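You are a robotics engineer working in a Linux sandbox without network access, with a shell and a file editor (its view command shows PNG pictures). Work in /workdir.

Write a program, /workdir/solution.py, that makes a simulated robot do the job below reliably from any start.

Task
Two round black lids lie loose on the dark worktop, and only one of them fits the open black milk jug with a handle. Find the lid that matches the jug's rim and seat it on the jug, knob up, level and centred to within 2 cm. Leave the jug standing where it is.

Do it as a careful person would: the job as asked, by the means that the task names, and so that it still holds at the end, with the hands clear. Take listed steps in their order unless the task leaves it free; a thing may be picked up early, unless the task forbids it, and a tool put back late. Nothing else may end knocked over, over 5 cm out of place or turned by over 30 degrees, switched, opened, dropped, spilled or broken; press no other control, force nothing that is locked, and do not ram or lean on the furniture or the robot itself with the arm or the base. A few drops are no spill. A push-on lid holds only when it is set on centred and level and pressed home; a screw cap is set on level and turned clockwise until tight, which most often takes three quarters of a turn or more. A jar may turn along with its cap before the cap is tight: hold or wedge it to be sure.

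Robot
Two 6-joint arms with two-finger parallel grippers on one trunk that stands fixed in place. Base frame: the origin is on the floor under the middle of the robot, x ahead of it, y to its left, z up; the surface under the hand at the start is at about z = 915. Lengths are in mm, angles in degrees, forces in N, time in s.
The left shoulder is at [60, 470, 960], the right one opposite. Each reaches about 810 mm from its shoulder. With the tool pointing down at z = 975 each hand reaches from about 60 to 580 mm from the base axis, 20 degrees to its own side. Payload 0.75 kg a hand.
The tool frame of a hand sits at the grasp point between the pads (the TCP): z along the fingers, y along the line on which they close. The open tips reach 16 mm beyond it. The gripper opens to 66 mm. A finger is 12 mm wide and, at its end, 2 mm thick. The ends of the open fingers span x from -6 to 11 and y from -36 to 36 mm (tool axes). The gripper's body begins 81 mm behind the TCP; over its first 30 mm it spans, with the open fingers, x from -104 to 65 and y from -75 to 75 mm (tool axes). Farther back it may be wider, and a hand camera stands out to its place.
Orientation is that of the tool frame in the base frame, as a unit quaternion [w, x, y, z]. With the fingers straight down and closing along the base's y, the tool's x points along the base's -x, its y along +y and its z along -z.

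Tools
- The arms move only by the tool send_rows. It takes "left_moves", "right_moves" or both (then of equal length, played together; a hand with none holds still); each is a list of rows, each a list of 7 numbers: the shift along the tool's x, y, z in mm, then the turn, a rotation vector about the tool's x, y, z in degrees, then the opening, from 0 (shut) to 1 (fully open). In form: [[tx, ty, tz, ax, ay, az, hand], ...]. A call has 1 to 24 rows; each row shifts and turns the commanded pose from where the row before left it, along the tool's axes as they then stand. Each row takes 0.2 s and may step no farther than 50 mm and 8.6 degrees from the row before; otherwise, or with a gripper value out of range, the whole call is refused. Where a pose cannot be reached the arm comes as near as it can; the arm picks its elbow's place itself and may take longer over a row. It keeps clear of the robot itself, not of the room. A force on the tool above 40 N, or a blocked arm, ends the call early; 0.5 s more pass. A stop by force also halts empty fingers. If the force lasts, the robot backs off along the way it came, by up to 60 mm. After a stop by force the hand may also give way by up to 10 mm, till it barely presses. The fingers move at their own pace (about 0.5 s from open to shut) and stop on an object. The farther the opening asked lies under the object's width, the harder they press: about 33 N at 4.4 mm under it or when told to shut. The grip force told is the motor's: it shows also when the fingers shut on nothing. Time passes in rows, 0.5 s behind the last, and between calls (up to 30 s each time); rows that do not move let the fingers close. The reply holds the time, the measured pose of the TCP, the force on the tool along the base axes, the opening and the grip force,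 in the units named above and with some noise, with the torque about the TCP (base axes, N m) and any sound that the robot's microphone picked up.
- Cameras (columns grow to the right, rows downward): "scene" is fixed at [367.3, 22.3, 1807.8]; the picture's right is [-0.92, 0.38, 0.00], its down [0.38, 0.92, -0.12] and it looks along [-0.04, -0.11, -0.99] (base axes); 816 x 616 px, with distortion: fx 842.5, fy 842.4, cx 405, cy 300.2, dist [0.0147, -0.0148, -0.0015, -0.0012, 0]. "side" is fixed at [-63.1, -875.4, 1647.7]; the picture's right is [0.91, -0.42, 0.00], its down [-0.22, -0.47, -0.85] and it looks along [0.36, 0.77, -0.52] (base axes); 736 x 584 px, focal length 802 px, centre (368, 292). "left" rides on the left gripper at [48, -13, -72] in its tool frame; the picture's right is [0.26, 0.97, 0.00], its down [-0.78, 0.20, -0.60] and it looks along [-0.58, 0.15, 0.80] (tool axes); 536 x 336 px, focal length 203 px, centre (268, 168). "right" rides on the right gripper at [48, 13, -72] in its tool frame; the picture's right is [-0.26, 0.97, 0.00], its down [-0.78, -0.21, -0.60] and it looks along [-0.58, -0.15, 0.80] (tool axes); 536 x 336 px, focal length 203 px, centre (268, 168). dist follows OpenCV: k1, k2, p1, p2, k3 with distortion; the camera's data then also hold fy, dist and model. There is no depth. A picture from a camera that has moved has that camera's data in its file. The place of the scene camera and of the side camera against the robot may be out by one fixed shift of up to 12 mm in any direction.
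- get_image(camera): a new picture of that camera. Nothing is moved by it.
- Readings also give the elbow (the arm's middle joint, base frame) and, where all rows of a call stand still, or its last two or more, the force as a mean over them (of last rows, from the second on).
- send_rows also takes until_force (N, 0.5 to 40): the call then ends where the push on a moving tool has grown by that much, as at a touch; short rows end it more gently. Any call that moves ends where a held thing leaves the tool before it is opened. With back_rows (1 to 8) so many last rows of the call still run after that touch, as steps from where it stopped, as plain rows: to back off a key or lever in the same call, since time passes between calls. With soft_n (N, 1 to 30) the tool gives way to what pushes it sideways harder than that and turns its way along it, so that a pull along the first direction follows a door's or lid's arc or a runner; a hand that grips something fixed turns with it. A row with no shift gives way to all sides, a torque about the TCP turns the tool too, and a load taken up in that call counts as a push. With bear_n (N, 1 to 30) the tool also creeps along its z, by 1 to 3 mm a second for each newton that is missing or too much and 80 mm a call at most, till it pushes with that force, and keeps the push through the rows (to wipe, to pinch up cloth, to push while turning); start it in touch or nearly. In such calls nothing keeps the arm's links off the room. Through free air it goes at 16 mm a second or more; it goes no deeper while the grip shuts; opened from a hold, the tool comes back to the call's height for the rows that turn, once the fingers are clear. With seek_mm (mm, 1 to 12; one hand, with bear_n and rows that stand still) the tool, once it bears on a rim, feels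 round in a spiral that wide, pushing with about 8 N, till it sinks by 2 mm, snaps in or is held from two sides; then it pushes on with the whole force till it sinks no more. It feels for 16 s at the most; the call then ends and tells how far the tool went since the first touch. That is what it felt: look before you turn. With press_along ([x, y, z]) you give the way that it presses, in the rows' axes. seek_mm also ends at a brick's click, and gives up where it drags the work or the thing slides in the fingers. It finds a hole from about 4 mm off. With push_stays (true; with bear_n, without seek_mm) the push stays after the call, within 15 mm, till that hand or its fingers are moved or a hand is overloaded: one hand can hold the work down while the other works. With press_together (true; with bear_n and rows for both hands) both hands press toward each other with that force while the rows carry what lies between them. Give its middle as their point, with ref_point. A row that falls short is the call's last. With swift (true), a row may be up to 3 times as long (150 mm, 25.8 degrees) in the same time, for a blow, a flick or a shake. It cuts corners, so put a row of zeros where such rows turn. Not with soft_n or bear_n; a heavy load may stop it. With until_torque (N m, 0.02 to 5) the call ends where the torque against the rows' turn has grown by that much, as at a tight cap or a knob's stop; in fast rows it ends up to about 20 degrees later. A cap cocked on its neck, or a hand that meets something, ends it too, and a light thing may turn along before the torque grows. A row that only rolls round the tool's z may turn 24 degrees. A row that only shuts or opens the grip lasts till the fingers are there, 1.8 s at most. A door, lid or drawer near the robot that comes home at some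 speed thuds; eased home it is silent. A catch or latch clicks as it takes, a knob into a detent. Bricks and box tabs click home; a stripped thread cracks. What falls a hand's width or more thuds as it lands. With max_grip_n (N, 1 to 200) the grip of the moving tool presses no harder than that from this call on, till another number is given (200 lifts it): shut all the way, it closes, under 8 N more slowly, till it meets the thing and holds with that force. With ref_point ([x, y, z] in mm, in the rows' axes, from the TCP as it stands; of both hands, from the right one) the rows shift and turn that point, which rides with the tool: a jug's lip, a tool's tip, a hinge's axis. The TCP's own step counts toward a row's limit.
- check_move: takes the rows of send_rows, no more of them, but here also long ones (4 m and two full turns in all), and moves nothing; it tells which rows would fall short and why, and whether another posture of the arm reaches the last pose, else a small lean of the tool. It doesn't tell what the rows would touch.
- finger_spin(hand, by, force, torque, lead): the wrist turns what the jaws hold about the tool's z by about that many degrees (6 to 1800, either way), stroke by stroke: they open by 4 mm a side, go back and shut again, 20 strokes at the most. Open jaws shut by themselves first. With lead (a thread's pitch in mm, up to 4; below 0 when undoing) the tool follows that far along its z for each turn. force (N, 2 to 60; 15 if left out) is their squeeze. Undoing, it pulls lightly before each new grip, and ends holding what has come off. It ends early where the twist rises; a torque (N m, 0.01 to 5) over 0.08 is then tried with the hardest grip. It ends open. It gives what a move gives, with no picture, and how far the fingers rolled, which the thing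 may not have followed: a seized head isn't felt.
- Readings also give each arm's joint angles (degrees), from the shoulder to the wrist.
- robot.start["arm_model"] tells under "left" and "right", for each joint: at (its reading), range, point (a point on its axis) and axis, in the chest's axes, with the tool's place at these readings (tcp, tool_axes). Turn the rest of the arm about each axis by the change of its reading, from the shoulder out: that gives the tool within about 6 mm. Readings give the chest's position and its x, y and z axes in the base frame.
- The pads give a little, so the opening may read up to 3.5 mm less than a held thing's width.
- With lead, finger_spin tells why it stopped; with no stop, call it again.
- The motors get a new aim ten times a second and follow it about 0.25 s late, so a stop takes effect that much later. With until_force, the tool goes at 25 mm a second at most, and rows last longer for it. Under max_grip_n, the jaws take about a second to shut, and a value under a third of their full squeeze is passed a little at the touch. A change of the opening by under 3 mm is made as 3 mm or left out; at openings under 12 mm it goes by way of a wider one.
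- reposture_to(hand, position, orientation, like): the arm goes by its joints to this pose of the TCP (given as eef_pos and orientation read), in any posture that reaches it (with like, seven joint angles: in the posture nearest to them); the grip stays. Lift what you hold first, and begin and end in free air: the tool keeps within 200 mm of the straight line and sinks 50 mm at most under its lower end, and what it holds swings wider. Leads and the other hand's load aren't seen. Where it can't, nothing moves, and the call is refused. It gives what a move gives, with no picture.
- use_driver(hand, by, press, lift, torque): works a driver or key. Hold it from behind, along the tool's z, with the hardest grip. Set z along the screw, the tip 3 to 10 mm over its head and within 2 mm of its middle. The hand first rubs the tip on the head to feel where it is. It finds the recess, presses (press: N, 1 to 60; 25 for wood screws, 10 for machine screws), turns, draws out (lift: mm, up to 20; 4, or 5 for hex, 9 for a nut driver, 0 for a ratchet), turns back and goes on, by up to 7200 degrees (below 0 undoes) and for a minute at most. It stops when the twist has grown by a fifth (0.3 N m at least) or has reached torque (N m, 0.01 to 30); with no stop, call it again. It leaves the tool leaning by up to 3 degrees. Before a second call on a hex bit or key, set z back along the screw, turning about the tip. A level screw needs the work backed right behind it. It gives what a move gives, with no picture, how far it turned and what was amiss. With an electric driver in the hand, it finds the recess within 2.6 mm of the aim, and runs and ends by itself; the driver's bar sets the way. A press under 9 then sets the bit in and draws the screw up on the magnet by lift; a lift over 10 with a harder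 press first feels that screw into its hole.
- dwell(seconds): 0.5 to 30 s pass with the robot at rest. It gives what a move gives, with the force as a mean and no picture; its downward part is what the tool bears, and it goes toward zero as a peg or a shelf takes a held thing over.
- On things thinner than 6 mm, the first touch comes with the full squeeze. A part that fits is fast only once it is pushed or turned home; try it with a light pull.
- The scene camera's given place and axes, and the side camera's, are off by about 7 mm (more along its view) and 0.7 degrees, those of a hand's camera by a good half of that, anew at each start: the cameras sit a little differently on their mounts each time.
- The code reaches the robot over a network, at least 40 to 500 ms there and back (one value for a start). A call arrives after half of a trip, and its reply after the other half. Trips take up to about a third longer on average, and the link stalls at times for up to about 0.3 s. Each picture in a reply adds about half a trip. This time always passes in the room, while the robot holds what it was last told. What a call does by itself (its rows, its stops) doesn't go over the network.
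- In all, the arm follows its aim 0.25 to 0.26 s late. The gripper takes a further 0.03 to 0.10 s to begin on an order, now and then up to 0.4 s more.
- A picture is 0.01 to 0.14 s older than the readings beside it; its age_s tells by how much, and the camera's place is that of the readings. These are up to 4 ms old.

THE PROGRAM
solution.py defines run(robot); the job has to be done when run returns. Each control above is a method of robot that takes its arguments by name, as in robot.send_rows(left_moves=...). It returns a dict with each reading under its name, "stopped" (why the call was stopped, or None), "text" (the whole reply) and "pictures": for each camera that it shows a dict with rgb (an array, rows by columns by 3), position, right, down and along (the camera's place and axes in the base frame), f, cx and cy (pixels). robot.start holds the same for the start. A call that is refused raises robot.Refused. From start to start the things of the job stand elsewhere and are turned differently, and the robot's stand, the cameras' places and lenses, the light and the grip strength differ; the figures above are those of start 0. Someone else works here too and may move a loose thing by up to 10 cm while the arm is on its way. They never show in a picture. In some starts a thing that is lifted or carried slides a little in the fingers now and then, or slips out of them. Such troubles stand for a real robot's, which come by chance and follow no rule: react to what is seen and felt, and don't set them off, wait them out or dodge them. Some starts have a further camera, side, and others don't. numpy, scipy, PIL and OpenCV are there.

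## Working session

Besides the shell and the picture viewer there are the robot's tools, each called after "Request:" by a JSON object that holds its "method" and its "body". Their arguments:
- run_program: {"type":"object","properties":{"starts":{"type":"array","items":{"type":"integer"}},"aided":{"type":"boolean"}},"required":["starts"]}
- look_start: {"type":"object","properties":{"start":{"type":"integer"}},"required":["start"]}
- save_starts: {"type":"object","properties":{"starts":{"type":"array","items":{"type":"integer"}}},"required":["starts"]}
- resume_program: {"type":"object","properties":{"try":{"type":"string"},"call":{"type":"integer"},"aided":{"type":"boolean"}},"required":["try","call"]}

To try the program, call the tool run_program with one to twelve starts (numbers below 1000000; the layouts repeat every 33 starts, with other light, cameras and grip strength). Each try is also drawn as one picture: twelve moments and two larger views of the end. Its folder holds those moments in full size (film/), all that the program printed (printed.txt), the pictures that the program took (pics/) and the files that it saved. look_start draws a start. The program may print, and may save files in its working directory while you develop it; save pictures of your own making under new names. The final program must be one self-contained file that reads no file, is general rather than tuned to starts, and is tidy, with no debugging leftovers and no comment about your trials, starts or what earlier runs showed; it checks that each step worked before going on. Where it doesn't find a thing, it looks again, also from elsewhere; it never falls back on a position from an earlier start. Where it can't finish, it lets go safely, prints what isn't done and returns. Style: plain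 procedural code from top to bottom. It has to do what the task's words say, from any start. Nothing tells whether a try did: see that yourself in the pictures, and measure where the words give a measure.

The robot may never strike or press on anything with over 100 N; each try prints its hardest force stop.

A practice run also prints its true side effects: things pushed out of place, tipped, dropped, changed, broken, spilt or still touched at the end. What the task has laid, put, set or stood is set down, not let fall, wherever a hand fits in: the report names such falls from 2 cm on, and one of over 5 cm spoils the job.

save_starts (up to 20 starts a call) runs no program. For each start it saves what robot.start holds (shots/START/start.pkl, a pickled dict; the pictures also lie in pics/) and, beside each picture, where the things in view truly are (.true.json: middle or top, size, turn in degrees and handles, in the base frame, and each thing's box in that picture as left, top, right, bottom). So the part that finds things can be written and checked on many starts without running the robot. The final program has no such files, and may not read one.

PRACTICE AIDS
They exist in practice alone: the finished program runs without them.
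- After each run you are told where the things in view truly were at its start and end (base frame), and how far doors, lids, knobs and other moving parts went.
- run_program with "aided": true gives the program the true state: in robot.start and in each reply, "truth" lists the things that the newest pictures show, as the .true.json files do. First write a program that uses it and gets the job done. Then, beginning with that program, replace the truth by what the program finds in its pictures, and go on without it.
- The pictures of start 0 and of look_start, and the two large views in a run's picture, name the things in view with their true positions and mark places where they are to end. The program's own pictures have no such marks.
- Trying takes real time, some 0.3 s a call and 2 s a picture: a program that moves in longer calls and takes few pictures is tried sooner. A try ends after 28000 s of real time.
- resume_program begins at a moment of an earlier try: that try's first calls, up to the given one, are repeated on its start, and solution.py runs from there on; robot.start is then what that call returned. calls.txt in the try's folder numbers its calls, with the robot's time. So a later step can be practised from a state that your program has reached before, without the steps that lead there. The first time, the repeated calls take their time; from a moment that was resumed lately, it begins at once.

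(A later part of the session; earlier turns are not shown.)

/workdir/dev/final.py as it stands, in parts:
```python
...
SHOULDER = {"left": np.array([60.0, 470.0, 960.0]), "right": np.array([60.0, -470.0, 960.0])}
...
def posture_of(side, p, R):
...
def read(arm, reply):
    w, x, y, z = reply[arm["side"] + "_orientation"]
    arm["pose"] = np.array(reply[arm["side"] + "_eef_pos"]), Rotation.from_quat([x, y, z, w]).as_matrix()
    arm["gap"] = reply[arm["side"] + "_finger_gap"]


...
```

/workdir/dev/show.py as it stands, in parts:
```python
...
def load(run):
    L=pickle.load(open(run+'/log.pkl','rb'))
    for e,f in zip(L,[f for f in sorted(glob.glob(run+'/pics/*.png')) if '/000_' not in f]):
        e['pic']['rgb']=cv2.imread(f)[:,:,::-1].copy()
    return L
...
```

```bash
cd /workdir; python3 - <<'E'
import pickle,numpy as np,sys
sys.path.insert(0,'dev')
from final import *
np.set_printoptions(precision=2,suppress=True,linewidth=200)
for i in (0,6,19):
    s=pickle.load(open(f'shots/{i}/start.pkl','rb'))
    for side in SHOULDER:
        a={'side':side};read(a,s)
        print(i,side,a['pose'][0],s[side+'_orientation'],s[side+'_joint angles'],posture_of(side,*a['pose']),s[side+'_contact_force'])
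for j in s['arm_model']['left']['joints'] if 'joints' in s['arm_model']['left'] else [s['arm_model']['left']]: print(j)
E
sed -n 175,202p runs/010_start6/log.txt | cut -c1-200; ls runs/006_start46 runs/005_start13; ls dev
```

```text
0 left [ 282.1   71.8 1148.3] [-0.002, 0.0, 1.0, 0.005] [60.9, 30.9, 0.0, 26.5, -0.1, 123.2, 60.8] [-60.88  42.14  15.3  -64.32 109.35 -34.7 ] [1.4, -2.1, 1.7]
0 right [ 287.2 -207.9 1176.7] [-0.003, 0.0, 1.0, -0.004] [49.1, 2.7, 0.0, 63.8, 0.0, 114.1, 49.0] [ 49.1   13.97  52.49  48.45 106.    31.34] [0.0, 0.4, -0.6]
6 left [ 275.5   91.7 1148.5] [-0.003, 0.001, 1.0, 0.004] [60.3, 22.3, 0.0, 41.5, 0.1, 117.0, 60.2] [-60.3   33.44  30.2  -60.44 104.39 -37.18] [0.7, -0.7, 1.2]
6 right [ 254.6 -649.8 1147. ] [-0.001, 0.003, 1.0, 0.0] [-42.7, -15.6, 0.0, 89.8, -0.1, 106.0, -42.4] [-42.68  -4.38  78.51 -38.86 100.51 -29.42] [-0.5, -0.5, -1.3]
19 left [ 300.1  470.4 1157.7] [-0.004, 0.0, 1.0, -0.001] [-0.1, -19.2, 0.0, 90.9, 0.1, 108.9, -0.1] [  0.19  -8.07  79.64   0.26 108.88   0.02] [0.3, -0.1, 0.1]
19 right [ 280.1 -217.  1148.7] [-0.003, 0.0, 1.0, -0.005] [49.0, -1.8, 0.0, 74.9, 0.0, 107.5, 48.9] [49.05  9.51 63.64 45.7  99.98 33.35] [0.0, -0.5, -0.3]
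{'at': [-0.15, -19.25, 0.0, 90.87, 0.06, 108.88, -0.14], 'range': [[-175.0, 175.0], [-104.0, 70.0], [0.0, 0.0], [2.0, 178.0], [-175.0, 175.0], [-105.0, 126.0], [-175.0, 175.0]], 'point': [[60.0, 470.0, -48.0], [60.0, 470.0, 0.0], [60.0, 470.0, 0.0], [17.3, 469.9, 302.9], [207.1, 470.4, 365.9], [302.0, 470.6, 397.4], [301.1, 470.5, 292.7]], 'axis': [[0.0, 0.0, -1.0], [-0.0026, 1.0, 0.0], [0.0, 0.0, 0.0], [-0.0026, 1.0, 0.0], [-0.949, -0.0025, -0.3152], [-0.0023, 1.0, -0.001], [0.0088, 0.0011, 1.0]], 'slides': [False, False, False, False, False, False, False], 'tcp': [300.3, 470.4, 197.7], 'tool_axes': [[-1.0, -0.0007, 0.008], [-0.0007, 1.0, -0.001], [-0.008, -0.0011, -1.0]]}
   fit 52 LID [ 561.4 -145.7  911. ] d [2.6 0.8 6. ] ax [ 0.9 -1.4] 0.40 lid [550.0, -125.0, 932.0] tilt 0 jug [575.4 133.5] z 970.0 tilt 0
      #53 t105.1 right 3 [558.4, -146.5, 948.4] gap 66.0 F [-14.0, -9.1, 2.8] q [37.8, 23.7, 0.0, 95.7, -64.2, 15.9, 75.6]
  settle 1 calls tol 1.5 [0.3 1.2 1.4] bias [ 0.3  0.2 -1.  -0.2 -0.2  0.9]
   fit 54 LID [ 560.2 -144.8  912.2] d [-1.2  0.9  1.3] ax [ 1.4 -1.2] 0.42 lid [550.0, -125.0, 932.0] tilt 0 jug [575.4 133.5] z 970.0 tilt 0
      #55 t106.3 right 2 [558.3, -145.8, 945.4] gap 66.0 F [-8.3, -5.7, 2.3] q [37.7, 24.1, 0.0, 95.6, -63.8, 15.7, 75.5]
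      #56 t107.3 right 2 [559.0, -146.0, 942.5] gap 66.0 F [-4.4, -3.2, 1.3] q [37.7, 24.4, 0.0, 95.6, -64.9, 15.5, 76.6]
      #57 t108.4 right 2 [558.3, -146.1, 941.0] gap 66.0 F [-0.5, 0.6, 2.3] q [37.7, 24.4, 0.0, 95.8, -64.6, 15.5, 76.3]
  settle 3 calls tol 1.5 [1.2 0.6 0.7] bias [ 0.6  0.1 -0.3  0.5  0.   0.9]
      #58 t109.8 right 2 [558.1, -147.2, 940.4] gap 20.6 F [-2.2, -0.4, 2.8] q [37.7, 24.4, 0.0, 95.8, -64.1, 15.8, 76.1]
picked 58 gap 20.6 held [22.1 -0.  18.6]
      #59 t111.5 right 6 [558.3, -147.5, 972.7] gap 20.6 F [11.4, 10.6, -5.9] q [37.7, 21.2, 0.0, 96.1, -66.5, 15.8, 78.3]
   fit 60 LID [ 561.5 -145.8  944.6] d [ 0.1 -0.8  0.5] ax [-1.5 -3.1] 0.39 lid [551.0, -126.0, 964.0] tilt 4 jug [575.4 133.5] z 970.0 tilt 0
   held [21.7 -0.8 18.2] [-46.9   0.3 -32.9]
      #61 t113.5 right 6 [554.0, -149.4, 1025.0] gap 20.6 F [9.6, 7.5, -4.3] q [37.8, 16.0, 0.0, 96.2, -65.2, 16.0, 77.2]
      #62 t116.1 right 10 [506.1, -125.5, 1153.1] gap 20.4 F [1.3, 0.0, -8.8] q [44.1, 11.0, 0.0, 73.0, -24.8, 48.5, 29.7]
      #63 t117.1 right 2 [502.3, -125.7, 1157.7] gap 20.4 F [8.3, 6.5, -1.2] q [44.4, 10.4, 0.0, 73.0, -24.9, 49.0, 29.8]
      #64 t120.5 right 14 [496.9, -129.2, 962.1] gap 20.4 F [2.6, 2.7, 5.3] q [44.6, 16.5, 0.0, 104.6, -73.2, 19.6, 85.8]
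  settle 1 calls tol 3.0 [ 0.6 -2.7  4.1] bias [ 0.7  0.5 -0.5  0.1 -0.   0.8]
      #65 t121.7 right 3 [497.2, -129.0, 956.3] gap 20.4 F [-0.4, -1.3, 3.8] q [44.6, 17.1, 0.0, 104.6, -73.7, 19.6, 86.5]
      #66 t122.8 right 3 [497.2, -129.5, 955.7] gap 20.4 F [-1.9, -2.8, 6.2] q [44.6, 17.2, 0.0, 104.6, -73.6, 19.6, 86.8]
      #67 t124.0 right 3 [497.6, -129.5, 955.1] gap 20.4 F [-7.0, -7.8, 9.1] q [44.5, 17.3, 0.0, 104.6, -73.7, 19.6, 86.6]
      #68 t125.2 right 3 [498.1, -129.1, 955.0] gap 20.4 F [-4.0, -3.7, 11.1] q [44.5, 17.4, 0.0, 104.5, -74.2, 19.6, 86.7]
      #69 t126.4 right 3 [498.5, -129.1, 954.8] gap 20.4 F [-5.1, -6.7, 16.3] q [44.6, 17.5, 0.0, 104.5, -75.3, 19.8, 87.7]
      #70 t127.6 right 3 [498.5, -128.9, 954.7] gap 20.4 F [-9.6, -8.7, 18.5] q [44.6, 17.5, 0.0, 104.4, -74.9, 19.8, 87.0]
      #71 t128.8 right 3 [498.8, -128.7, 954.6] gap 20.4 F [-14.7, -13.1, 21.4] q [44.6, 17.6, 0.0, 104.3, -74.3, 19.7, 86.3]
      #72 t129.9 right 3 [499.4, -128.1, 954.7] gap 20.4 F [-15.1, -14.5, 22.4] q [44.6, 17.7, 0.0, 104.1, -74.0, 19.8, 85.9]
      #73 t130.8 right 2 [497.0, -127.1, 940.3] gap 46.1 F [-1.3, -1.5, -1.9] q [44.8, 19.1, 0.0, 104.1, -72.9, 19.8, 85.6]
STOPPED 73 stopped in row 1 (right hand): the force on the tool passed its limit at 40 N (the readings are from after the stop); the commanded pose is now the measured one time: 130.8
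runs/005_start13:
calls.txt
film
film.png
pics
printed.txt
solution.py

runs/006_start46:
calls.txt
film
film.png
log.pkl
pics
printed.txt
solution.py
build.sh
e1.py
e2.py
e3.py
e4.py
final.py
fing.py
fr.py
hook.py
kin.py
lib.py
mont.py
p1.py
p2.py
p3.py
servo.py
show.py
showlog.py
t_mask.py
t_pale.py
t_plan.py
t_plan2.py
t_s3.py
t_surv.py
t_surv2.py
tr.py
vis.py
```

```bash
cd /workdir; grep -v "^      #\|^   fit\|^   held\|^left_\|^right_\|settle" runs/010_start6/log.txt | cut -c1-170 | grep -v STOPPED; cat runs/010_start6/printed.txt | grep -v "^left_\|^right_\|STOPPED" | cut -c1-200 | grep -i "looking\|while\|not done\|set the"
```

```text
mount [ 3.1  1.7 -2.9]
mount [-1.8 -0.5  4.1]
survey [ 580.2  134.9 1025. ] [ 551.3 -124.8  915. ] lid [550.0, -125.0, 932.0] tilt 0 jug [575.4 133.5] z 970.0 tilt 0
inspected [ 573.6  128.5 1025. ] [ 544.7 -131.3  915. ]
plan left t 61 cost 3.2  az -51 el 18 -> az -18 el 74
survey [ 580.2  134.9 1025. ] [ 551.3 -124.9  915. ] lid [550.0, -125.0, 932.0] tilt 0 jug [575.4 133.5] z 970.0 tilt 0
inspected [ 573.5  128.4 1025. ] [ 544.6 -131.5  915. ]
plan left t 61 cost 3.2  az -51 el 17 -> az -18 el 74
survey [ 580.2  134.9 1025. ] [ 551.3 -124.6  915. ] lid [550.0, -125.0, 932.0] tilt 0 jug [575.4 133.5] z 970.0 tilt 0
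survey [ 580.4  135.2 1025. ] [ 551.1 -125.   915. ] lid [550.0, -125.0, 932.0] tilt 0 jug [575.4 133.5] z 970.0 tilt 0
inspected [ 573.9  128.4 1025. ] [ 544.6 -131.8  915. ]
plan right t 55 cost 3.7 RELAY az 19 el 86 -> az 22 el 94
picked 58 gap 20.6 held [22.1 -0.  18.6]
survey [ 580.2  135.  1025. ] [ 491.9 -107.   915. ] lid [490.0, -108.0, 932.0] tilt 0 jug [575.4 133.5] z 970.0 tilt 0
inspected [ 573.8  128.8 1025. ] [ 485.5 -113.2  915. ]
plan left t 55 cost 0.4  az -54 el 44 -> az -18 el 69
picked 95 gap 20.4 held [18.8  0.  18.3]
survey [ 580.3  134.8 1025. ] [ 492.4 -106.4  915. ] lid [491.0, -107.0, 932.0] tilt 0 jug [575.4 133.5] z 970.0 tilt 0
inspected [ 573.3  128.1 1025. ] [ 485.4 -113.   915. ]
plan left t 55 cost 0.4  az -54 el 44 -> az -18 el 69
picked 131 gap 20.4 held [18.8 -0.  19.5]
survey [ 580.3  134.9 1025. ] [ 492.4 -108.3  915. ] lid [491.0, -109.0, 932.0] tilt 0 jug [575.4 133.5] z 970.0 tilt 0
inspected [ 573.7  127.9 1025. ] [ 485.8 -115.3  915. ]
plan left t 55 cost 0.4  az -54 el 43 -> az -18 el 69
picked 163 gap 20.4 held [22.8 -0.  20.7]
survey [ 580.2  134.9 1025. ] [ 490.8 -106.7  915. ] lid [490.0, -108.0, 932.0] tilt 0 jug [575.4 133.5] z 970.0 tilt 0
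inspected [ 572.9  128.3 1025. ] [ 483.5 -113.3  915. ]
plan left t 55 cost 0.4  az -54 el 44 -> az -18 el 69
picked 195 gap 20.4 held [21.9  0.  19.3]
While clearing the hands, the right arm was stopped: stopped in row 4 (right hand): the force on the tool passed its limit at 47 N (the readings are from after the stop); the commanded pose is now the
While clearing the hands, the right arm was stopped: stopped in row 3 (right hand): the force on the tool passed its limit at 47 N (the readings are from after the stop); the commanded pose is now the
While clearing the hands, the right arm was stopped: stopped in row 3 (right hand): the force on the tool passed its limit at 43 N (the readings are from after the stop); the commanded pose is now the
Looking again, as the right arm was stopped: stopped in row 4 (right hand): the force on the tool passed its limit at 40 N (the readings are from after the stop); the commanded pose is now the measure
Looking again, as the left arm was stopped: stopped in row 5 (left hand): the force on the tool passed its limit at 40 N (the readings are from after the stop); the commanded pose is now the measured 
While clearing the hands, the left arm was stopped: stopped in row 5 (left hand): the force on the tool passed its limit at 40 N (the readings are from after the stop); the commanded pose is now the m
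While clearing the hands, the left arm was stopped: stopped in row 7 (left hand): the force on the tool passed its limit at 40 N (the readings are from after the stop); the commanded pose is now the m
While clearing the hands, the left arm was stopped: stopped in row 4 (left hand): the force on the tool passed its limit at 40 N (the readings are from after the stop); the commanded pose is now the m
Looking again, as the left arm was stopped: stopped in row 2 (left hand): the force on the tool passed its limit at 40 N (the readings are from after the stop); the commanded pose is now the measured 
While clearing the hands, the left arm was stopped: stopped in row 5 (left hand): the force on the tool passed its limit at 40 N (the readings are from after the stop); the commanded pose is now the m
While clearing the hands, the left arm was stopped: stopped in row 6 (left hand): the force on the tool passed its limit at 40 N (the readings are from after the stop); the commanded pose is now the m
While clearing the hands, the left arm was stopped: stopped in row 5 (left hand): the force on the tool passed its limit at 40 N (the readings are from after the stop); the commanded pose is now the m
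Looking again, as the right arm was stopped: stopped in row 1 (right hand): the force on the tool passed its limit at 40 N (the readings are from after the stop); the commanded pose is now the measure
Looking again, as the left arm was stopped: stopped in row 8 (left hand): the force on the tool passed its limit at 40 N (the readings are from after the stop); the commanded pose is now the measured 
Looking again, as the left arm was stopped: stopped in row 8 (left hand): the force on the tool passed its limit at 40 N (the readings are from after the stop); the commanded pose is now the measured 
Looking again, as the left arm was stopped: stopped in row 8 (left hand): the force on the tool passed its limit at 40 N (the readings are from after the stop); the commanded pose is now the measured 
Looking again, as the jug's rim is not where it was seen.
Not done: the lid is not seated on the jug.
```

View /workdir/runs/010_start6/film.png

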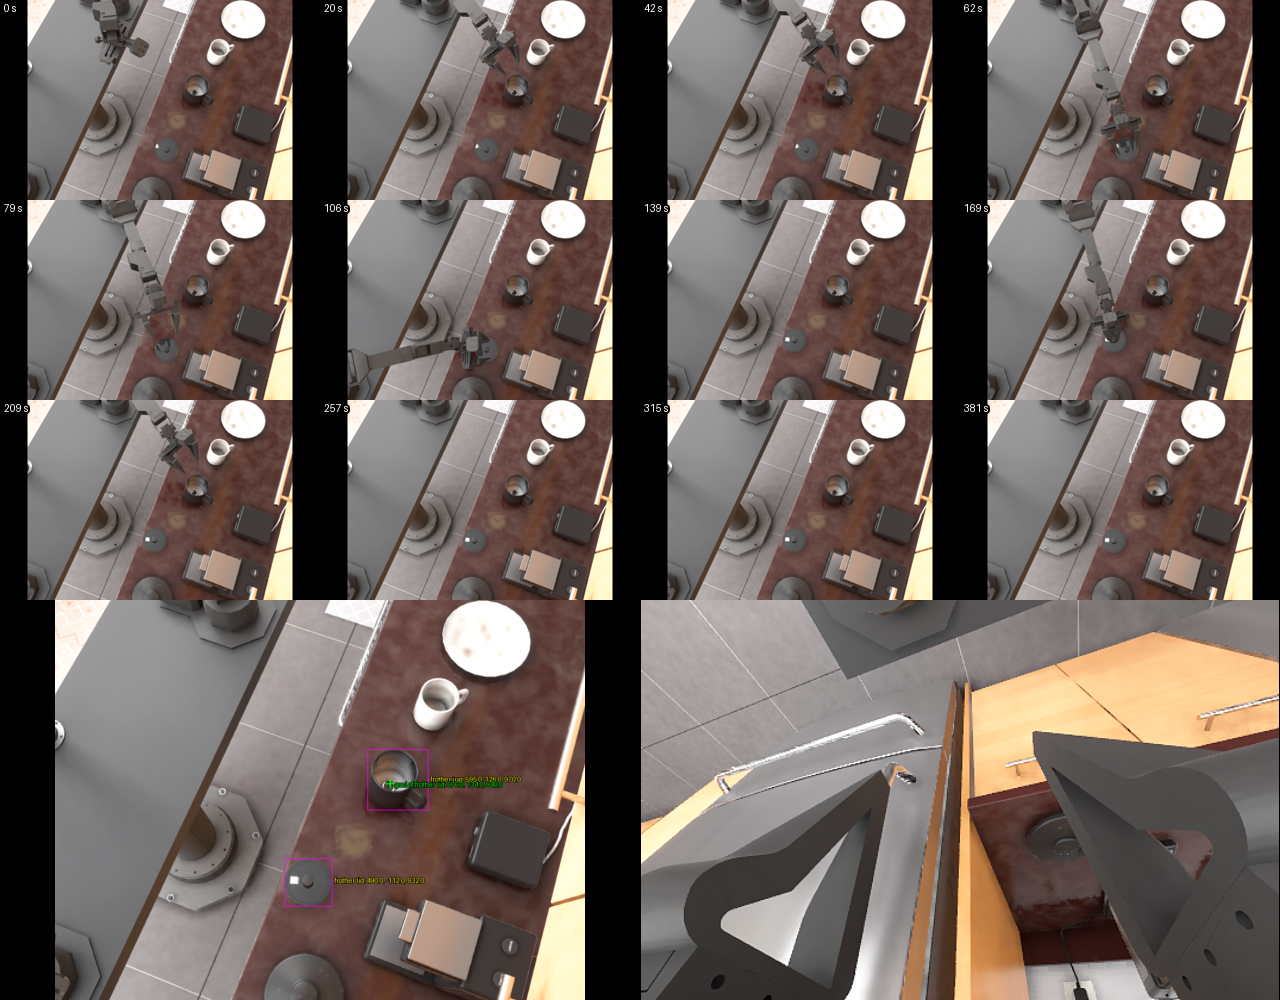

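```bash
cd /workdir; grep -n "picked 195" runs/010_start6/log.txt; awk '/picked 195/{f=1} f' runs/010_start6/log.txt | cut -c1-200 | head -50; cat dev/show.py
```

```text
397:picked 195 gap 20.4 held [21.9  0.  19.3]
picked 195 gap 20.4 held [21.9  0.  19.3]
      #196 t345.7 left 7 [482.7, -110.7, 980.9] gap 20.4 F [10.6, -14.5, -3.1] q [53.8, 44.1, 0.0, 55.6, 1.4, 21.4, -1.0]
   fit 197 LID [ 485.1 -115.   952.1] d [-0.5  0.1 -0.1] ax [-1.9  3.6] 0.38 lid [490.0, -108.0, 964.0] tilt 2 jug [575.4 133.5] z 970.0 tilt 0
   held [22.2 -0.4 19. ] [-46.9   0.  -32.9]
      #198 t347.9 left 7 [479.3, -105.4, 1051.3] gap 20.4 F [20.1, -26.3, 4.0] q [53.8, 38.2, 0.0, 56.1, 1.1, 21.0, -0.6]
      #199 t351.6 left 15 [542.1, 130.1, 1162.0] gap 20.4 F [15.5, -14.1, 5.9] q [41.4, 16.5, 0.0, 64.0, -24.4, 50.7, 30.3]
      #200 t354.6 left 12 [534.7, 144.0, 1098.0] gap 20.4 F [2.8, -1.7, 7.6] q [41.0, 12.2, 0.0, 83.8, -34.4, 35.4, 43.5]
      #201 t355.6 left 2 [534.8, 142.3, 1087.5] gap 20.4 F [-12.6, 12.8, -6.6] q [41.1, 13.1, 0.0, 83.8, -33.9, 35.8, 42.6]
      #202 t356.6 left 2 [534.9, 140.4, 1090.3] gap 20.4 F [-13.3, 13.8, -7.9] q [41.3, 13.2, 0.0, 82.9, -33.5, 36.4, 42.1]
  settle 3 calls tol 3.0 [-0.9  0.3 -1.7] bias [ 0.   0.6 -0.9 -0.2  0.4  0.4]
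   fit 203 LID [ 536.6  140.3 1055.8] d [-0.7  1.  -5.4] ax [ 1.1 -0.9] 0.41 lid [540.0, 147.0, 1067.0] tilt 4 jug [575.4 133.5] z 970.0 tilt 0
   held [27.2  0.4 21.3] [-47.5  -0.5 -32.1]
   fit 203 JUG [ 580.4   78.  1037.4] d [  7.5 -50.3  12.4] ax [ 2.  -2.4] 0.12 lid [540.0, 147.0, 1067.0] tilt 4 jug [575.4 133.5] z 970.0 tilt 0
      #204 t359.0 left 7 [528.2, 144.8, 1123.2] gap 20.4 F [4.8, -3.2, -6.4] q [41.4, 10.0, 0.0, 82.8, -33.5, 36.5, 42.2]
      #205 t362.0 left 12 [449.6, -69.0, 1180.3] gap 20.4 F [-18.1, 27.0, -17.8] q [54.1, 36.3, 0.0, 29.3, 0.0, 58.0, 0.5]
      #206 t365.5 left 14 [481.8, -114.4, 965.5] gap 20.4 F [-14.8, 18.8, -0.6] q [54.1, 46.4, 0.0, 52.8, 0.7, 24.5, -0.6]
  settle 1 calls tol 3.0 [-0.1 -3.   1.4] bias [ 0.3 -0.2  0.4  0.2 -0.3  0. ]
      #207 t366.7 left 3 [482.3, -114.9, 960.7] gap 20.4 F [-13.1, 18.2, -1.1] q [54.1, 46.9, 0.0, 52.6, 0.7, 24.5, -0.7]
      #208 t367.9 left 3 [482.5, -114.9, 956.5] gap 20.4 F [-6.3, 8.7, 3.0] q [54.1, 47.3, 0.0, 52.5, 0.7, 24.4, -0.7]
      #209 t369.1 left 3 [483.3, -115.5, 956.2] gap 20.4 F [-13.9, 18.2, 1.8] q [54.0, 47.5, 0.0, 52.2, 1.1, 24.5, -1.1]
      #210 t370.9 left 2 [483.0, -115.3, 955.3] gap 66.0 F [-1.9, 1.6, 0.8] q [54.0, 47.5, 0.0, 52.2, 1.0, 24.6, -1.1]
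      #211 t372.9 left 7 [482.7, -115.1, 983.0] gap 66.0 F [8.3, -13.9, -5.0] q [54.0, 45.3, 0.0, 52.4, 1.2, 24.3, -1.4]
      #212 t378.2 left 24 [261.4, 295.8, 1160.1] gap 66.0 F [8.1, -8.8, 9.4] q [42.4, -23.7, 0.0, 95.2, -2.1, 94.6, 30.9]
      #213 t380.1 left 6 [183.4, 397.8, 1175.2] gap 66.0 F [6.5, -6.8, 10.8] q [29.6, -35.8, 0.0, 98.7, 0.7, 116.2, 29.5]
      #214 t381.1 right 2 [178.1, -401.1, 1180.1] gap 66.0 F [-0.3, -0.5, -0.4] q [30.5, -36.4, 0.0, 97.9, -0.2, 117.6, 30.5]
import sys,pickle,glob
exec(open('/workdir/dev/p1.py').read())
def load(run):
    L=pickle.load(open(run+'/log.pkl','rb'))
    for e,f in zip(L,[f for f in sorted(glob.glob(run+'/pics/*.png')) if '/000_' not in f]):
        e['pic']['rgb']=cv2.imread(f)[:,:,::-1].copy()
    return L
def draw(pic,fits,k=1):
    im=cv2.resize((255*(pic['rgb'][:,:,::-1]/255.)**.6).astype(np.uint8),None,fx=k,fy=k,interpolation=cv2.INTER_CUBIC)
    for shape,f in fits:
        rel,_=outline(globals()[shape],f['centre'],f['axis'],pic['position'])
        for u,v in (project(pic,f['centre']+rel)+.5)*k-.5:
            if abs(u)<5000 and abs(v)<5000: cv2.circle(im,(int(u*16),int(v*16)),16,(0,255,0) if shape=='LID' else (0,200,255),-1,cv2.LINE_AA,4)
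    return im
if __name__=='__main__':
    k=float(sys.argv[1]); ims=[]
    for a in sys.argv[2:]:
        run,ns=a.split(':'); L=load('runs/'+run)
        for e in L:
            if ns=='all' or str(e['n']) in ns.split(','):
                best={}
                for s,f in e['fits']:
                    if s not in best or f['score']>best[s]['score']: best[s]=f
                im=draw(e['pic'],best.items(),k); im=cv2.resize(im,(int(536*k),int(336*k)),interpolation=cv2.INTER_AREA)
                cv2.putText(im,f"{run[4:]} #{e['n']} "+' '.join(f"{s} {f['score']:.2f}" for s,f in best.items()),(5,18),0,.55,(0,255,255),2); ims.append(im)
    c=max(1,int(3.3/k))
    while len(ims)%c: ims.append(ims[0]*0)
    cv2.imwrite('/tmp/a.png',np.vstack([np.hstack(ims[j:j+c]) for j in range(0,len(ims),c)]))
```

```bash
cd /workdir; grep -v "^      #\|^left_\|^right_" runs/010_start1/log.txt | cut -c1-190 | head -90
```

```text
mount [-4.6  0.5  3. ]
mount [ 1.1 -1.1 -0.1]
survey [ 425.8  138.3 1025. ] [526.1 -67.9 915. ] lid [536.0, -66.0, 932.0] tilt 0 jug [435.5 140.2] z 970.0 tilt 0
  settle 1 calls tol 6.0 [-2.3  2.9  5.4] bias [ 0.2  1.4 -0.4  0.4  0.3  0.3]
   fit 6 JUG [ 435.   134.4 1026.4] d [ 9.2 -3.9  1.4] ax [0.  1.2] 0.57 lid [536.0, -66.0, 932.0] tilt 0 jug [435.5 140.2] z 970.0 tilt 0
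inspected [ 435.   136.2 1025. ] [535.3 -69.9 915. ]
plan right t 55 cost 1.5  az 8 el 70 -> az 58 el 33
  settle 1 calls tol 5.2 [-1.6 -2.3  5.8] bias [ 0.   1.3 -0.6 -0.   0.4 -0.7]
   fit 11 LID [ 539.4 -102.3  895.7] d [  4.1 -32.3 -19.3] ax [4.1 0.4] 0.48 lid [536.0, -66.0, 932.0] tilt 0 jug [435.5 140.2] z 970.0 tilt 0
  settle 2 calls tol 3.0 [2.5 0.7 4.3] bias [-0.1  0.9 -0.4  0.1  0.2 -0.7]
   fit 14 LID [ 537.9 -103.8  908.9] d [-1.5 -1.5 13.1] ax [5.7 1.6] 0.21 lid [603.0, -78.0, 932.0] tilt 0 jug [435.5 140.2] z 970.0 tilt 0
survey [ 425.8  138.2 1025. ] [593.2 -79.7 915. ] lid [603.0, -78.0, 932.0] tilt 0 jug [435.5 140.2] z 970.0 tilt 0
  settle 1 calls tol 6.0 [0.8 1.2 1.8] bias [-0.1  1.2  0.2  0.3 -0.6  0.4]
   fit 22 JUG [ 435.8  134.4 1026.2] d [10.  -3.8  1.2] ax [-0.   1.3] 0.57 lid [603.0, -78.0, 932.0] tilt 0 jug [435.5 140.2] z 970.0 tilt 0
inspected [ 435.7  136.3 1025. ] [603.1 -81.5 915. ]
plan right t 55 cost 3.7  az -4 el 46 -> az 58 el 33
  settle 1 calls tol 5.2 [ 0.3 -1.1  3. ] bias [ 0.   0.9 -0.2  0.  -0.2 -0.3]
   fit 27 LID [ 600.3 -110.4  891.6] d [ -2.8 -28.9 -23.4] ax [5.3 0.5] 0.45 lid [603.0, -78.0, 932.0] tilt 0 jug [435.5 140.2] z 970.0 tilt 0
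  settle 1 calls tol 3.0 [-0.3  0.1 -3.8] bias [-0.1  0.3 -0.1 -0.2 -0.2 -0.5]
   fit 29 LID [ 606.3 -107.3  899.8] d [6.  3.1 8.3] ax [ 5.6 -0.5] 0.43 lid [603.0, -78.0, 932.0] tilt 0 jug [435.5 140.2] z 970.0 tilt 0
  settle 2 calls tol 1.5 [-0.4 -0.   0.9] bias [-0.2  0.6 -0.7 -0.3  0.2 -0.7]
   fit 32 LID [ 607.3 -104.3  902.6] d [1.  3.  2.8] ax [ 5.  -0.8] 0.41 lid [603.0, -78.0, 932.0] tilt 0 jug [435.5 140.2] z 970.0 tilt 0
  settle 3 calls tol 1.5 [ 1.3 -0.4  0.4] bias [ 0.2  0.5 -0.1  0.1 -0.5 -0.7]
picked 36 gap 20.5 held [21.9  0.  18.6]
   fit 38 LID [ 610.4 -103.9  934.2] d [ 1.1 -0.6  0.7] ax [ 2.4 -2.6] 0.41 lid [603.0, -77.0, 964.0] tilt 3 jug [435.5 140.2] z 970.0 tilt 0
   held [20.6 -0.5 19. ] [-46.8   0.2 -33. ]
  settle 2 calls tol 3.0 [-1.4  0.6 -3. ] bias [-0.1  0.8 -0.7 -0.1  0.   0. ]
   fit 43 LID [ 415.5  106.1 1060.6] d [-0.7 -0.4 -0.7] ax [0.7 1.1] 0.33 lid [404.0, 123.0, 1078.0] tilt 4 jug [435.5 140.2] z 970.0 tilt 0
   held [21.5 -0.1 18.8] [-47.5  -0.3 -32. ]
   fit 43 JUG [ 444.3  125.5 1021.5] d [  8.6 -10.9  -3.5] ax [ 3.6 -0.4] 0.56 lid [404.0, 123.0, 1078.0] tilt 4 jug [435.5 140.2] z 970.0 tilt 0
  settle 1 calls tol 0.6 [-0.6 -0.7 -1.2] bias [-0.2  0.9 -1.5 -0.3  0.5  0. ]
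   fit 45 LID [ 444.5  123.9 1031.5] d [0.5 0.1 0.2] ax [ 3.  -0.4] 0.29 lid [434.0, 139.0, 1048.0] tilt 1 jug [435.5 140.2] z 970.0 tilt 0
   fit 45 LID [ 446.   127.9 1038. ] d [-4.1 -5.4  3.2] ax [-10.7 -21.2] 0.17 lid [434.0, 139.0, 1048.0] tilt 1 jug [435.5 140.2] z 970.0 tilt 0
   fit 45 LID [ 447.4  129.6 1024.3] d [ 0.3  0.9 -8.1] ax [-1.1 -9.8] 0.16 lid [434.0, 139.0, 1048.0] tilt 1 jug [435.5 140.2] z 970.0 tilt 0
   fit 45 LID [ 444.5  124.  1031.5] d [0.5 0.1 0.2] ax [ 3.  -0.4] 0.29 lid [434.0, 139.0, 1048.0] tilt 1 jug [435.5 140.2] z 970.0 tilt 0
   fit 45 LID [ 443.5  122.5 1030.2] d [ 2.7  3.7 -1.2] ax [10.7  9.8] 0.19 lid [434.0, 139.0, 1048.0] tilt 1 jug [435.5 140.2] z 970.0 tilt 0
   fit 45 LID [ 450.9  100.1 1019.8] d [ 13.1 -13.7 -12.8] ax [16.8 20.5] 0.19 lid [434.0, 139.0, 1048.0] tilt 1 jug [435.5 140.2] z 970.0 tilt 0
   held [21.1 -0.4 18.9] [-47.3   0.2 -32.4]
   fit 45 JUG [ 446.3  125.1 1025.2] d [ 2.  -0.4  3.7] ax [ 3.7 -1. ] 0.51 lid [434.0, 139.0, 1048.0] tilt 1 jug [435.5 140.2] z 970.0 tilt 0
  settle 12 calls tol 0.6 [ 0.2 -1.7  0.7] bias [ 0.3  0.2  0.2  0.3 -0.2  0.2]
   fit 58 LID [ 446.8  123.  1036.7] d [ 0.2  0.6 -0.2] ax [ 3.6 -1. ] 0.32 lid [436.0, 138.0, 1053.0] tilt 0 jug [435.5 140.2] z 970.0 tilt 0
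   fit 58 LID [ 445.4  121.7 1043.3] d [ -7.3 -10.1   2.7] ax [-10.1 -21.9] 0.17 lid [436.0, 138.0, 1053.0] tilt 0 jug [435.5 140.2] z 970.0 tilt 0
   fit 58 LID [ 447.4  124.9 1037.9] d [-2.3 -2.4 -0.2] ax [-1.7 -8.6] 0.17 lid [436.0, 138.0, 1053.0] tilt 0 jug [435.5 140.2] z 970.0 tilt 0
   fit 58 LID [ 446.8  123.  1036.7] d [ 0.2  0.6 -0.2] ax [ 3.6 -1. ] 0.32 lid [436.0, 138.0, 1053.0] tilt 0 jug [435.5 140.2] z 970.0 tilt 0
   fit 58 LID [ 432.6  125.2 1039.8] d [-10.9   7.8   3. ] ax [9.7 9.2] 0.18 lid [436.0, 138.0, 1053.0] tilt 0 jug [435.5 140.2] z 970.0 tilt 0
   fit 58 LID [ 439.2  112.9 1021.5] d [ -1.3   0.5 -16.5] ax [15.6 18.7] 0.16 lid [436.0, 138.0, 1053.0] tilt 0 jug [435.5 140.2] z 970.0 tilt 0
   held [20.9 -0.3 19.5] [-47.3   0.3 -32.4]
   fit 58 JUG [ 445.6  125.5 1025.2] d [-0.7  0.4 -0. ] ax [ 3.8 -0.7] 0.44 lid [436.0, 138.0, 1053.0] tilt 0 jug [435.5 140.2] z 970.0 tilt 0
  settle 8 calls tol 0.6 [ 0.1  0.6 -1.4] bias [ 0.3 -0.   0.   0.4 -0.1 -0.1]
   fit 67 LID [ 446.1  125.7 1029. ] d [ 0.3  0.6 -5.8] ax [ 3.4 -1.7] 0.33 lid [436.0, 140.0, 1045.0] tilt 0 jug [435.5 140.2] z 970.0 tilt 0
   fit 67 LID [ 448.1  128.2 1034.3] d [-3.9 -6.4 -4.4] ax [-11.3 -17.3] 0.17 lid [436.0, 140.0, 1045.0] tilt 0 jug [435.5 140.2] z 970.0 tilt 0
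   fit 67 LID [ 446.   126.1 1030.7] d [-3.  -3.9 -5.5] ax [-2.3 -8.1] 0.19 lid [436.0, 140.0, 1045.0] tilt 0 jug [435.5 140.2] z 970.0 tilt 0
   fit 67 LID [ 445.3  125.2 1029.3] d [-0.5  0.1 -5.5] ax [ 3.6 -1.5] 0.36 lid [436.0, 140.0, 1045.0] tilt 0 jug [435.5 140.2] z 970.0 tilt 0
   fit 67 LID [ 436.5  133.5 1037.4] d [-6.1 13.5  2.8] ax [8.8 8.9] 0.20 lid [436.0, 140.0, 1045.0] tilt 0 jug [435.5 140.2] z 970.0 tilt 0
   fit 67 LID [ 446.5  109.8 1035.7] d [ 6.9 -5.2 -0.1] ax [15.  19.4] 0.15 lid [436.0, 140.0, 1045.0] tilt 0 jug [435.5 140.2] z 970.0 tilt 0
   held [25.5 -0.2 22.6] [-46.9   0.3 -33. ]
   fit 67 JUG [ 445.4  125.7 1025.1] d [-0.2  0.2 -0.1] ax [ 3.9 -0.7] 0.33 lid [436.0, 140.0, 1045.0] tilt 0 jug [435.5 140.2] z 970.0 tilt 0
  settle 2 calls tol 3.0 [-0.4  2.5  3. ] bias [-0.1  0.3  0.6  0.1 -0.7 -0.7]
survey [ 425.8  138.2 1025. ] [592.7 -81.3 915. ] lid [603.0, -79.0, 932.0] tilt 0 jug [435.5 140.2] z 970.0 tilt 0
  settle 1 calls tol 6.0 [-0.  -0.5  1.3] bias [-0.   1.   0.2  0.5 -0.3  0.5]
   fit 84 JUG [ 435.2  134.6 1026.2] d [ 9.3 -3.6  1.2] ax [-0.   1.5] 0.56 lid [603.0, -79.0, 932.0] tilt 0 jug [435.5 140.2] z 970.0 tilt 0
inspected [ 435.1  136.8 1025. ] [602.  -82.8 915. ]
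plan right t 55 cost 3.1  az 4 el 54 -> az 58 el 33
  settle 1 calls tol 5.2 [ 1.3 -2.1  4.1] bias [ 0.1  0.6  0.4  0.1 -0.5 -0.4]
   fit 89 LID [ 603.6 -113.1  894.9] d [  1.6 -30.3 -20.1] ax [4.6 0.2] 0.44 lid [603.0, -79.0, 932.0] tilt 0 jug [435.5 140.2] z 970.0 tilt 0
  settle 2 calls tol 3.0 [-0.7 -1.2 -1.7] bias [ 0.2  0.9 -0.7  0.4 -0.7 -0.4]
   fit 92 LID [ 608.6 -109.7  902.5] d [5.  3.4 7.6] ax [ 3.9 -0.6] 0.42 lid [603.0, -79.0, 932.0] tilt 0 jug [435.5 140.2] z 970.0 tilt 0
  settle 1 calls tol 1.5 [-1.   1.   0.6] bias [-0.1  0.8 -0.7 -0.1 -0.5 -0.4]
   fit 94 LID [ 609.6 -107.6  904.9] d [0.9 2.1 2.4] ax [ 4.3 -0.8] 0.43 lid [603.0, -79.0, 932.0] tilt 0 jug [435.5 140.2] z 970.0 tilt 0
  settle 1 calls tol 1.5 [0.4 0.1 1.8] bias [ 0.   0.8 -0.7  0.3 -0.5 -0.3]
picked 96 gap 20.5 held [22.4 -0.  20.1]
   fit 98 LID [ 613.7 -107.4  934.4] d [ 0.3 -0.8  0.1] ax [ 2.2 -2.7] 0.37 lid [605.0, -80.0, 962.0] tilt 3 jug [435.5 140.2] z 970.0 tilt 0
   held [22.1 -0.8 20.2] [-46.9   0.4 -32.9]
  settle 2 calls tol 3.0 [0.1 0.2 0.7] bias [ 0.2  0.5  0.1  0.3 -0.1 -0.1]
   fit 103 LID [ 417.2  107.4 1061.6] d [-0.4  0.5 -1.5] ax [-0.1  0.1] 0.32 lid [405.0, 123.0, 1080.0] tilt 4 jug [435.5 140.2] z 970.0 tilt 0
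   fit 103 LID [ 423.6  116.5 1068.3] d [-0.1 -0.4  0.9] ax [-14.  -18.5] 0.15 lid [405.0, 123.0, 1080.0] tilt 4 jug [435.5 140.2] z 970.0 tilt 0
   fit 103 LID [ 423.3  115.7 1060.3] d [ 2.6  3.6 -4.2] ax [-7.  -9.6] 0.15 lid [405.0, 123.0, 1080.0] tilt 4 jug [435.5 140.2] z 970.0 tilt 0
   fit 103 LID [ 417.1  107.3 1061.6] d [-0.4  0.4 -1.5] ax [-0.1  0.1] 0.32 lid [405.0, 123.0, 1080.0] tilt 4 jug [435.5 140.2] z 970.0 tilt 0
   fit 103 LID [ 409.1  113.5 1063.8] d [-5.1 11.9  0.9] ax [ 5. 11.] 0.24 lid [405.0, 123.0, 1080.0] tilt 4 jug [435.5 140.2] z 970.0 tilt 0
   fit 103 LID [ 416.3  104.9 1060. ] d [ 5.2  8.5 -3.9] ax [10.3 19. ] 0.17 lid [405.0, 123.0, 1080.0] tilt 4 jug [435.5 140.2] z 970.0 tilt 0
   held [23.2 -0.3 21.1] [-47.2   0.3 -32.4]
   fit 103 JUG [ 444.4  125.4 1022.2] d [  9.3 -11.4  -2.8] ax [ 1.7 -1.7] 0.48 lid [405.0, 123.0, 1080.0] tilt 4 jug [435.5 140.2] z 970.0 tilt 0
  settle 5 calls tol 0.6 [ 0.5  0.6 -1. ] bias [ 0.1 -0.5  1.7  0.1 -0.9 -0. ]
   fit 109 LID [ 444.4  124.7 1028.5] d [-0.2 -0.2 -3.7] ax [ 2.9 -0. ] 0.36 lid [433.0, 140.0, 1045.0] tilt 1 jug [435.5 140.2] z 970.0 tilt 0
   held [26.4 -0.3 23. ] [-48.4   0.1 -30.7]
   fit 109 JUG [ 446.7  124.5 1025.6] d [ 2.3 -0.9  3.4] ax [ 3.2 -1.3] 0.47 lid [433.0, 140.0, 1045.0] tilt 1 jug [435.5 140.2] z 970.0 tilt 0
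  settle 8 calls tol 0.6 [ 0.5  1.6 -1.4] bias [ 0.1 -0.2  0.9  0.3 -1.  -0.1]
   fit 118 LID [ 447.1  124.7 1035.3] d [-0.1 -0.1  0.2] ax [ 3.5 -0.7] 0.34 lid [436.0, 140.0, 1051.0] tilt 0 jug [435.5 140.2] z 970.0 tilt 0
   held [26.3 -0.4 22.8] [-48.5   0.2 -30.5]
   fit 118 JUG [ 446.3  125.1 1025.1] d [-0.4  0.6 -0.5] ax [ 3.6 -1. ] 0.44 lid [436.0, 140.0, 1051.0] tilt 0 jug [435.5 140.2] z 970.0 tilt 0
```

```bash
cd /workdir; python3 dev/show.py 1.6 010_start6:197,203 010_start1:58,67 010_start46:43,48; grep "fit 4[38] \|fit 38\|fit 3[0-9] LID" runs/010_start46/log.txt | cut -c1-170
```

```text
   fit 39 LID [ 432.7   55.3 1039.9] d [-0.9 -0.4  0.3] ax [ 4.6 -4.1] 0.39 lid [432.0, 59.0, 1046.0] tilt 2 jug [432.8  54.9] z 970.0 tilt 0
   fit 43 LID [ 435.6   51.1 1045.6] d [ 1.3  1.  -1.1] ax [ 3.8 -5.6] 0.32 lid [433.0, 54.0, 1052.0] tilt 0 jug [432.8  54.9] z 970.0 tilt 0
   fit 43 LID [ 452.3   57.6 1052.2] d [10.6 -2.   1.4] ax [-10.2 -24.5] 0.18 lid [433.0, 54.0, 1052.0] tilt 0 jug [432.8  54.9] z 970.0 tilt 0
   fit 43 LID [ 442.1   57.7 1045.2] d [ 4.1  2.6 -2.9] ax [ -1.  -11.5] 0.21 lid [433.0, 54.0, 1052.0] tilt 0 jug [432.8  54.9] z 970.0 tilt 0
   fit 43 LID [ 435.6   51.2 1045.6] d [ 1.3  1.  -1.1] ax [ 3.8 -5.6] 0.32 lid [433.0, 54.0, 1052.0] tilt 0 jug [432.8  54.9] z 970.0 tilt 0
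   fit 43 LID [ 429.9   60.1 1051.6] d [-0.7 15.2  5. ] ax [9.8 1.9] 0.32 lid [433.0, 54.0, 1052.0] tilt 0 jug [432.8  54.9] z 970.0 tilt 0
   fit 43 LID [ 415.5   38.5 1034.4] d [-11.6  -1.3 -13.3] ax [18. 13.] 0.22 lid [433.0, 54.0, 1052.0] tilt 0 jug [432.8  54.9] z 970.0 tilt 0
   fit 43 JUG [ 434.2   53.  1035. ] d [0.4 0.3 0.3] ax [ 4.5 -5.4] 0.36 lid [433.0, 54.0, 1052.0] tilt 0 jug [432.8  54.9] z 970.0 tilt 0
   fit 48 LID [ 446.5   50.9 1040.8] d [11.9 -0.  -4.2] ax [ 4.1 -5.2] 0.27 lid [431.0, 48.0, 1045.0] tilt 5 jug [432.8  54.9] z 970.0 tilt 0
   fit 48 LID [ 454.8   63.6 1061.3] d [14.3  5.9  8.6] ax [-10.3 -22. ] 0.15 lid [431.0, 48.0, 1045.0] tilt 5 jug [432.8  54.9] z 970.0 tilt 0
   fit 48 LID [ 439.5   41.2 1039.6] d [  1.7 -13.5  -8.8] ax [ 0.9 -9.8] 0.37 lid [431.0, 48.0, 1045.0] tilt 5 jug [432.8  54.9] z 970.0 tilt 0
   fit 48 LID [ 449.7   49.5 1040.5] d [15.1 -1.4 -4.6] ax [ 4.6 -5.6] 0.30 lid [431.0, 48.0, 1045.0] tilt 5 jug [432.8  54.9] z 970.0 tilt 0
   fit 48 LID [ 419.7   39.9 1028.6] d [-11.5  -6.7 -14.2] ax [9.7 5.1] 0.23 lid [431.0, 48.0, 1045.0] tilt 5 jug [432.8  54.9] z 970.0 tilt 0
   fit 48 LID [ 419.    39.  1027.3] d [ -8.8  -2.9 -14.5] ax [16.1 14.1] 0.17 lid [431.0, 48.0, 1045.0] tilt 5 jug [432.8  54.9] z 970.0 tilt 0
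   fit 48 JUG [ 440.2   46.9 1036.5] d [ 6.  -6.1  1.5] ax [ 3.5 -6.4] 0.49 lid [431.0, 48.0, 1045.0] tilt 5 jug [432.8  54.9] z 970.0 tilt 0
```

View /tmp/a.png

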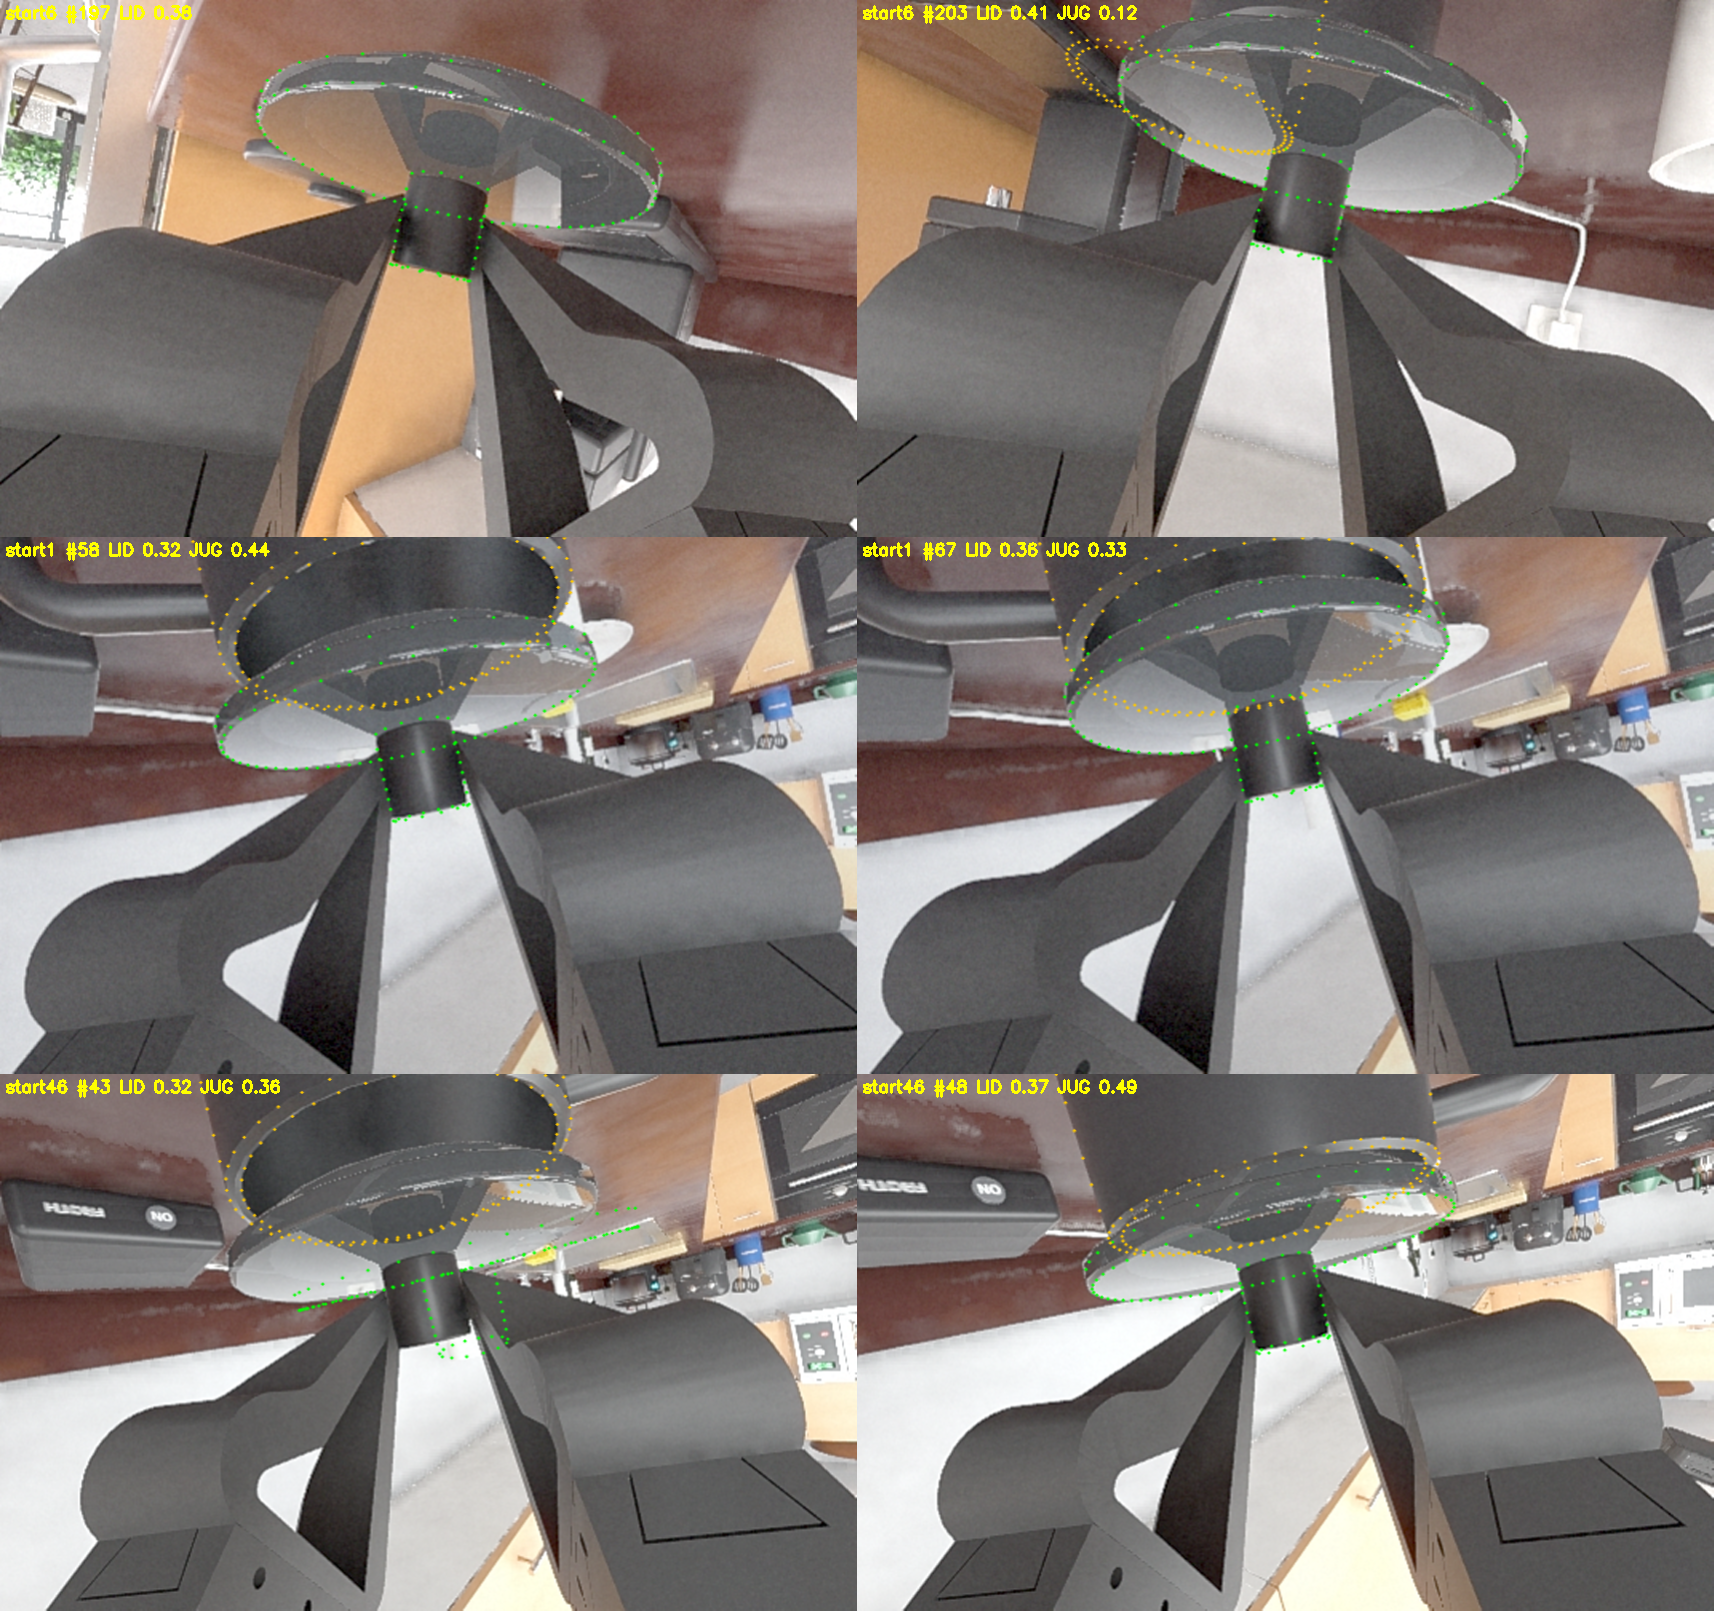

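```bash
cd /workdir; python3 dev/show.py 1.6 010_start19:73,81,83,85; python3 - <<'E'
import cv2
a=cv2.imread('/tmp/a.png');h=a.shape[0]//2
import numpy as np
cv2.imwrite('/tmp/a.png',np.vstack([a[:330],a[h:h+330]]))
E
```

```text
(no output)
```

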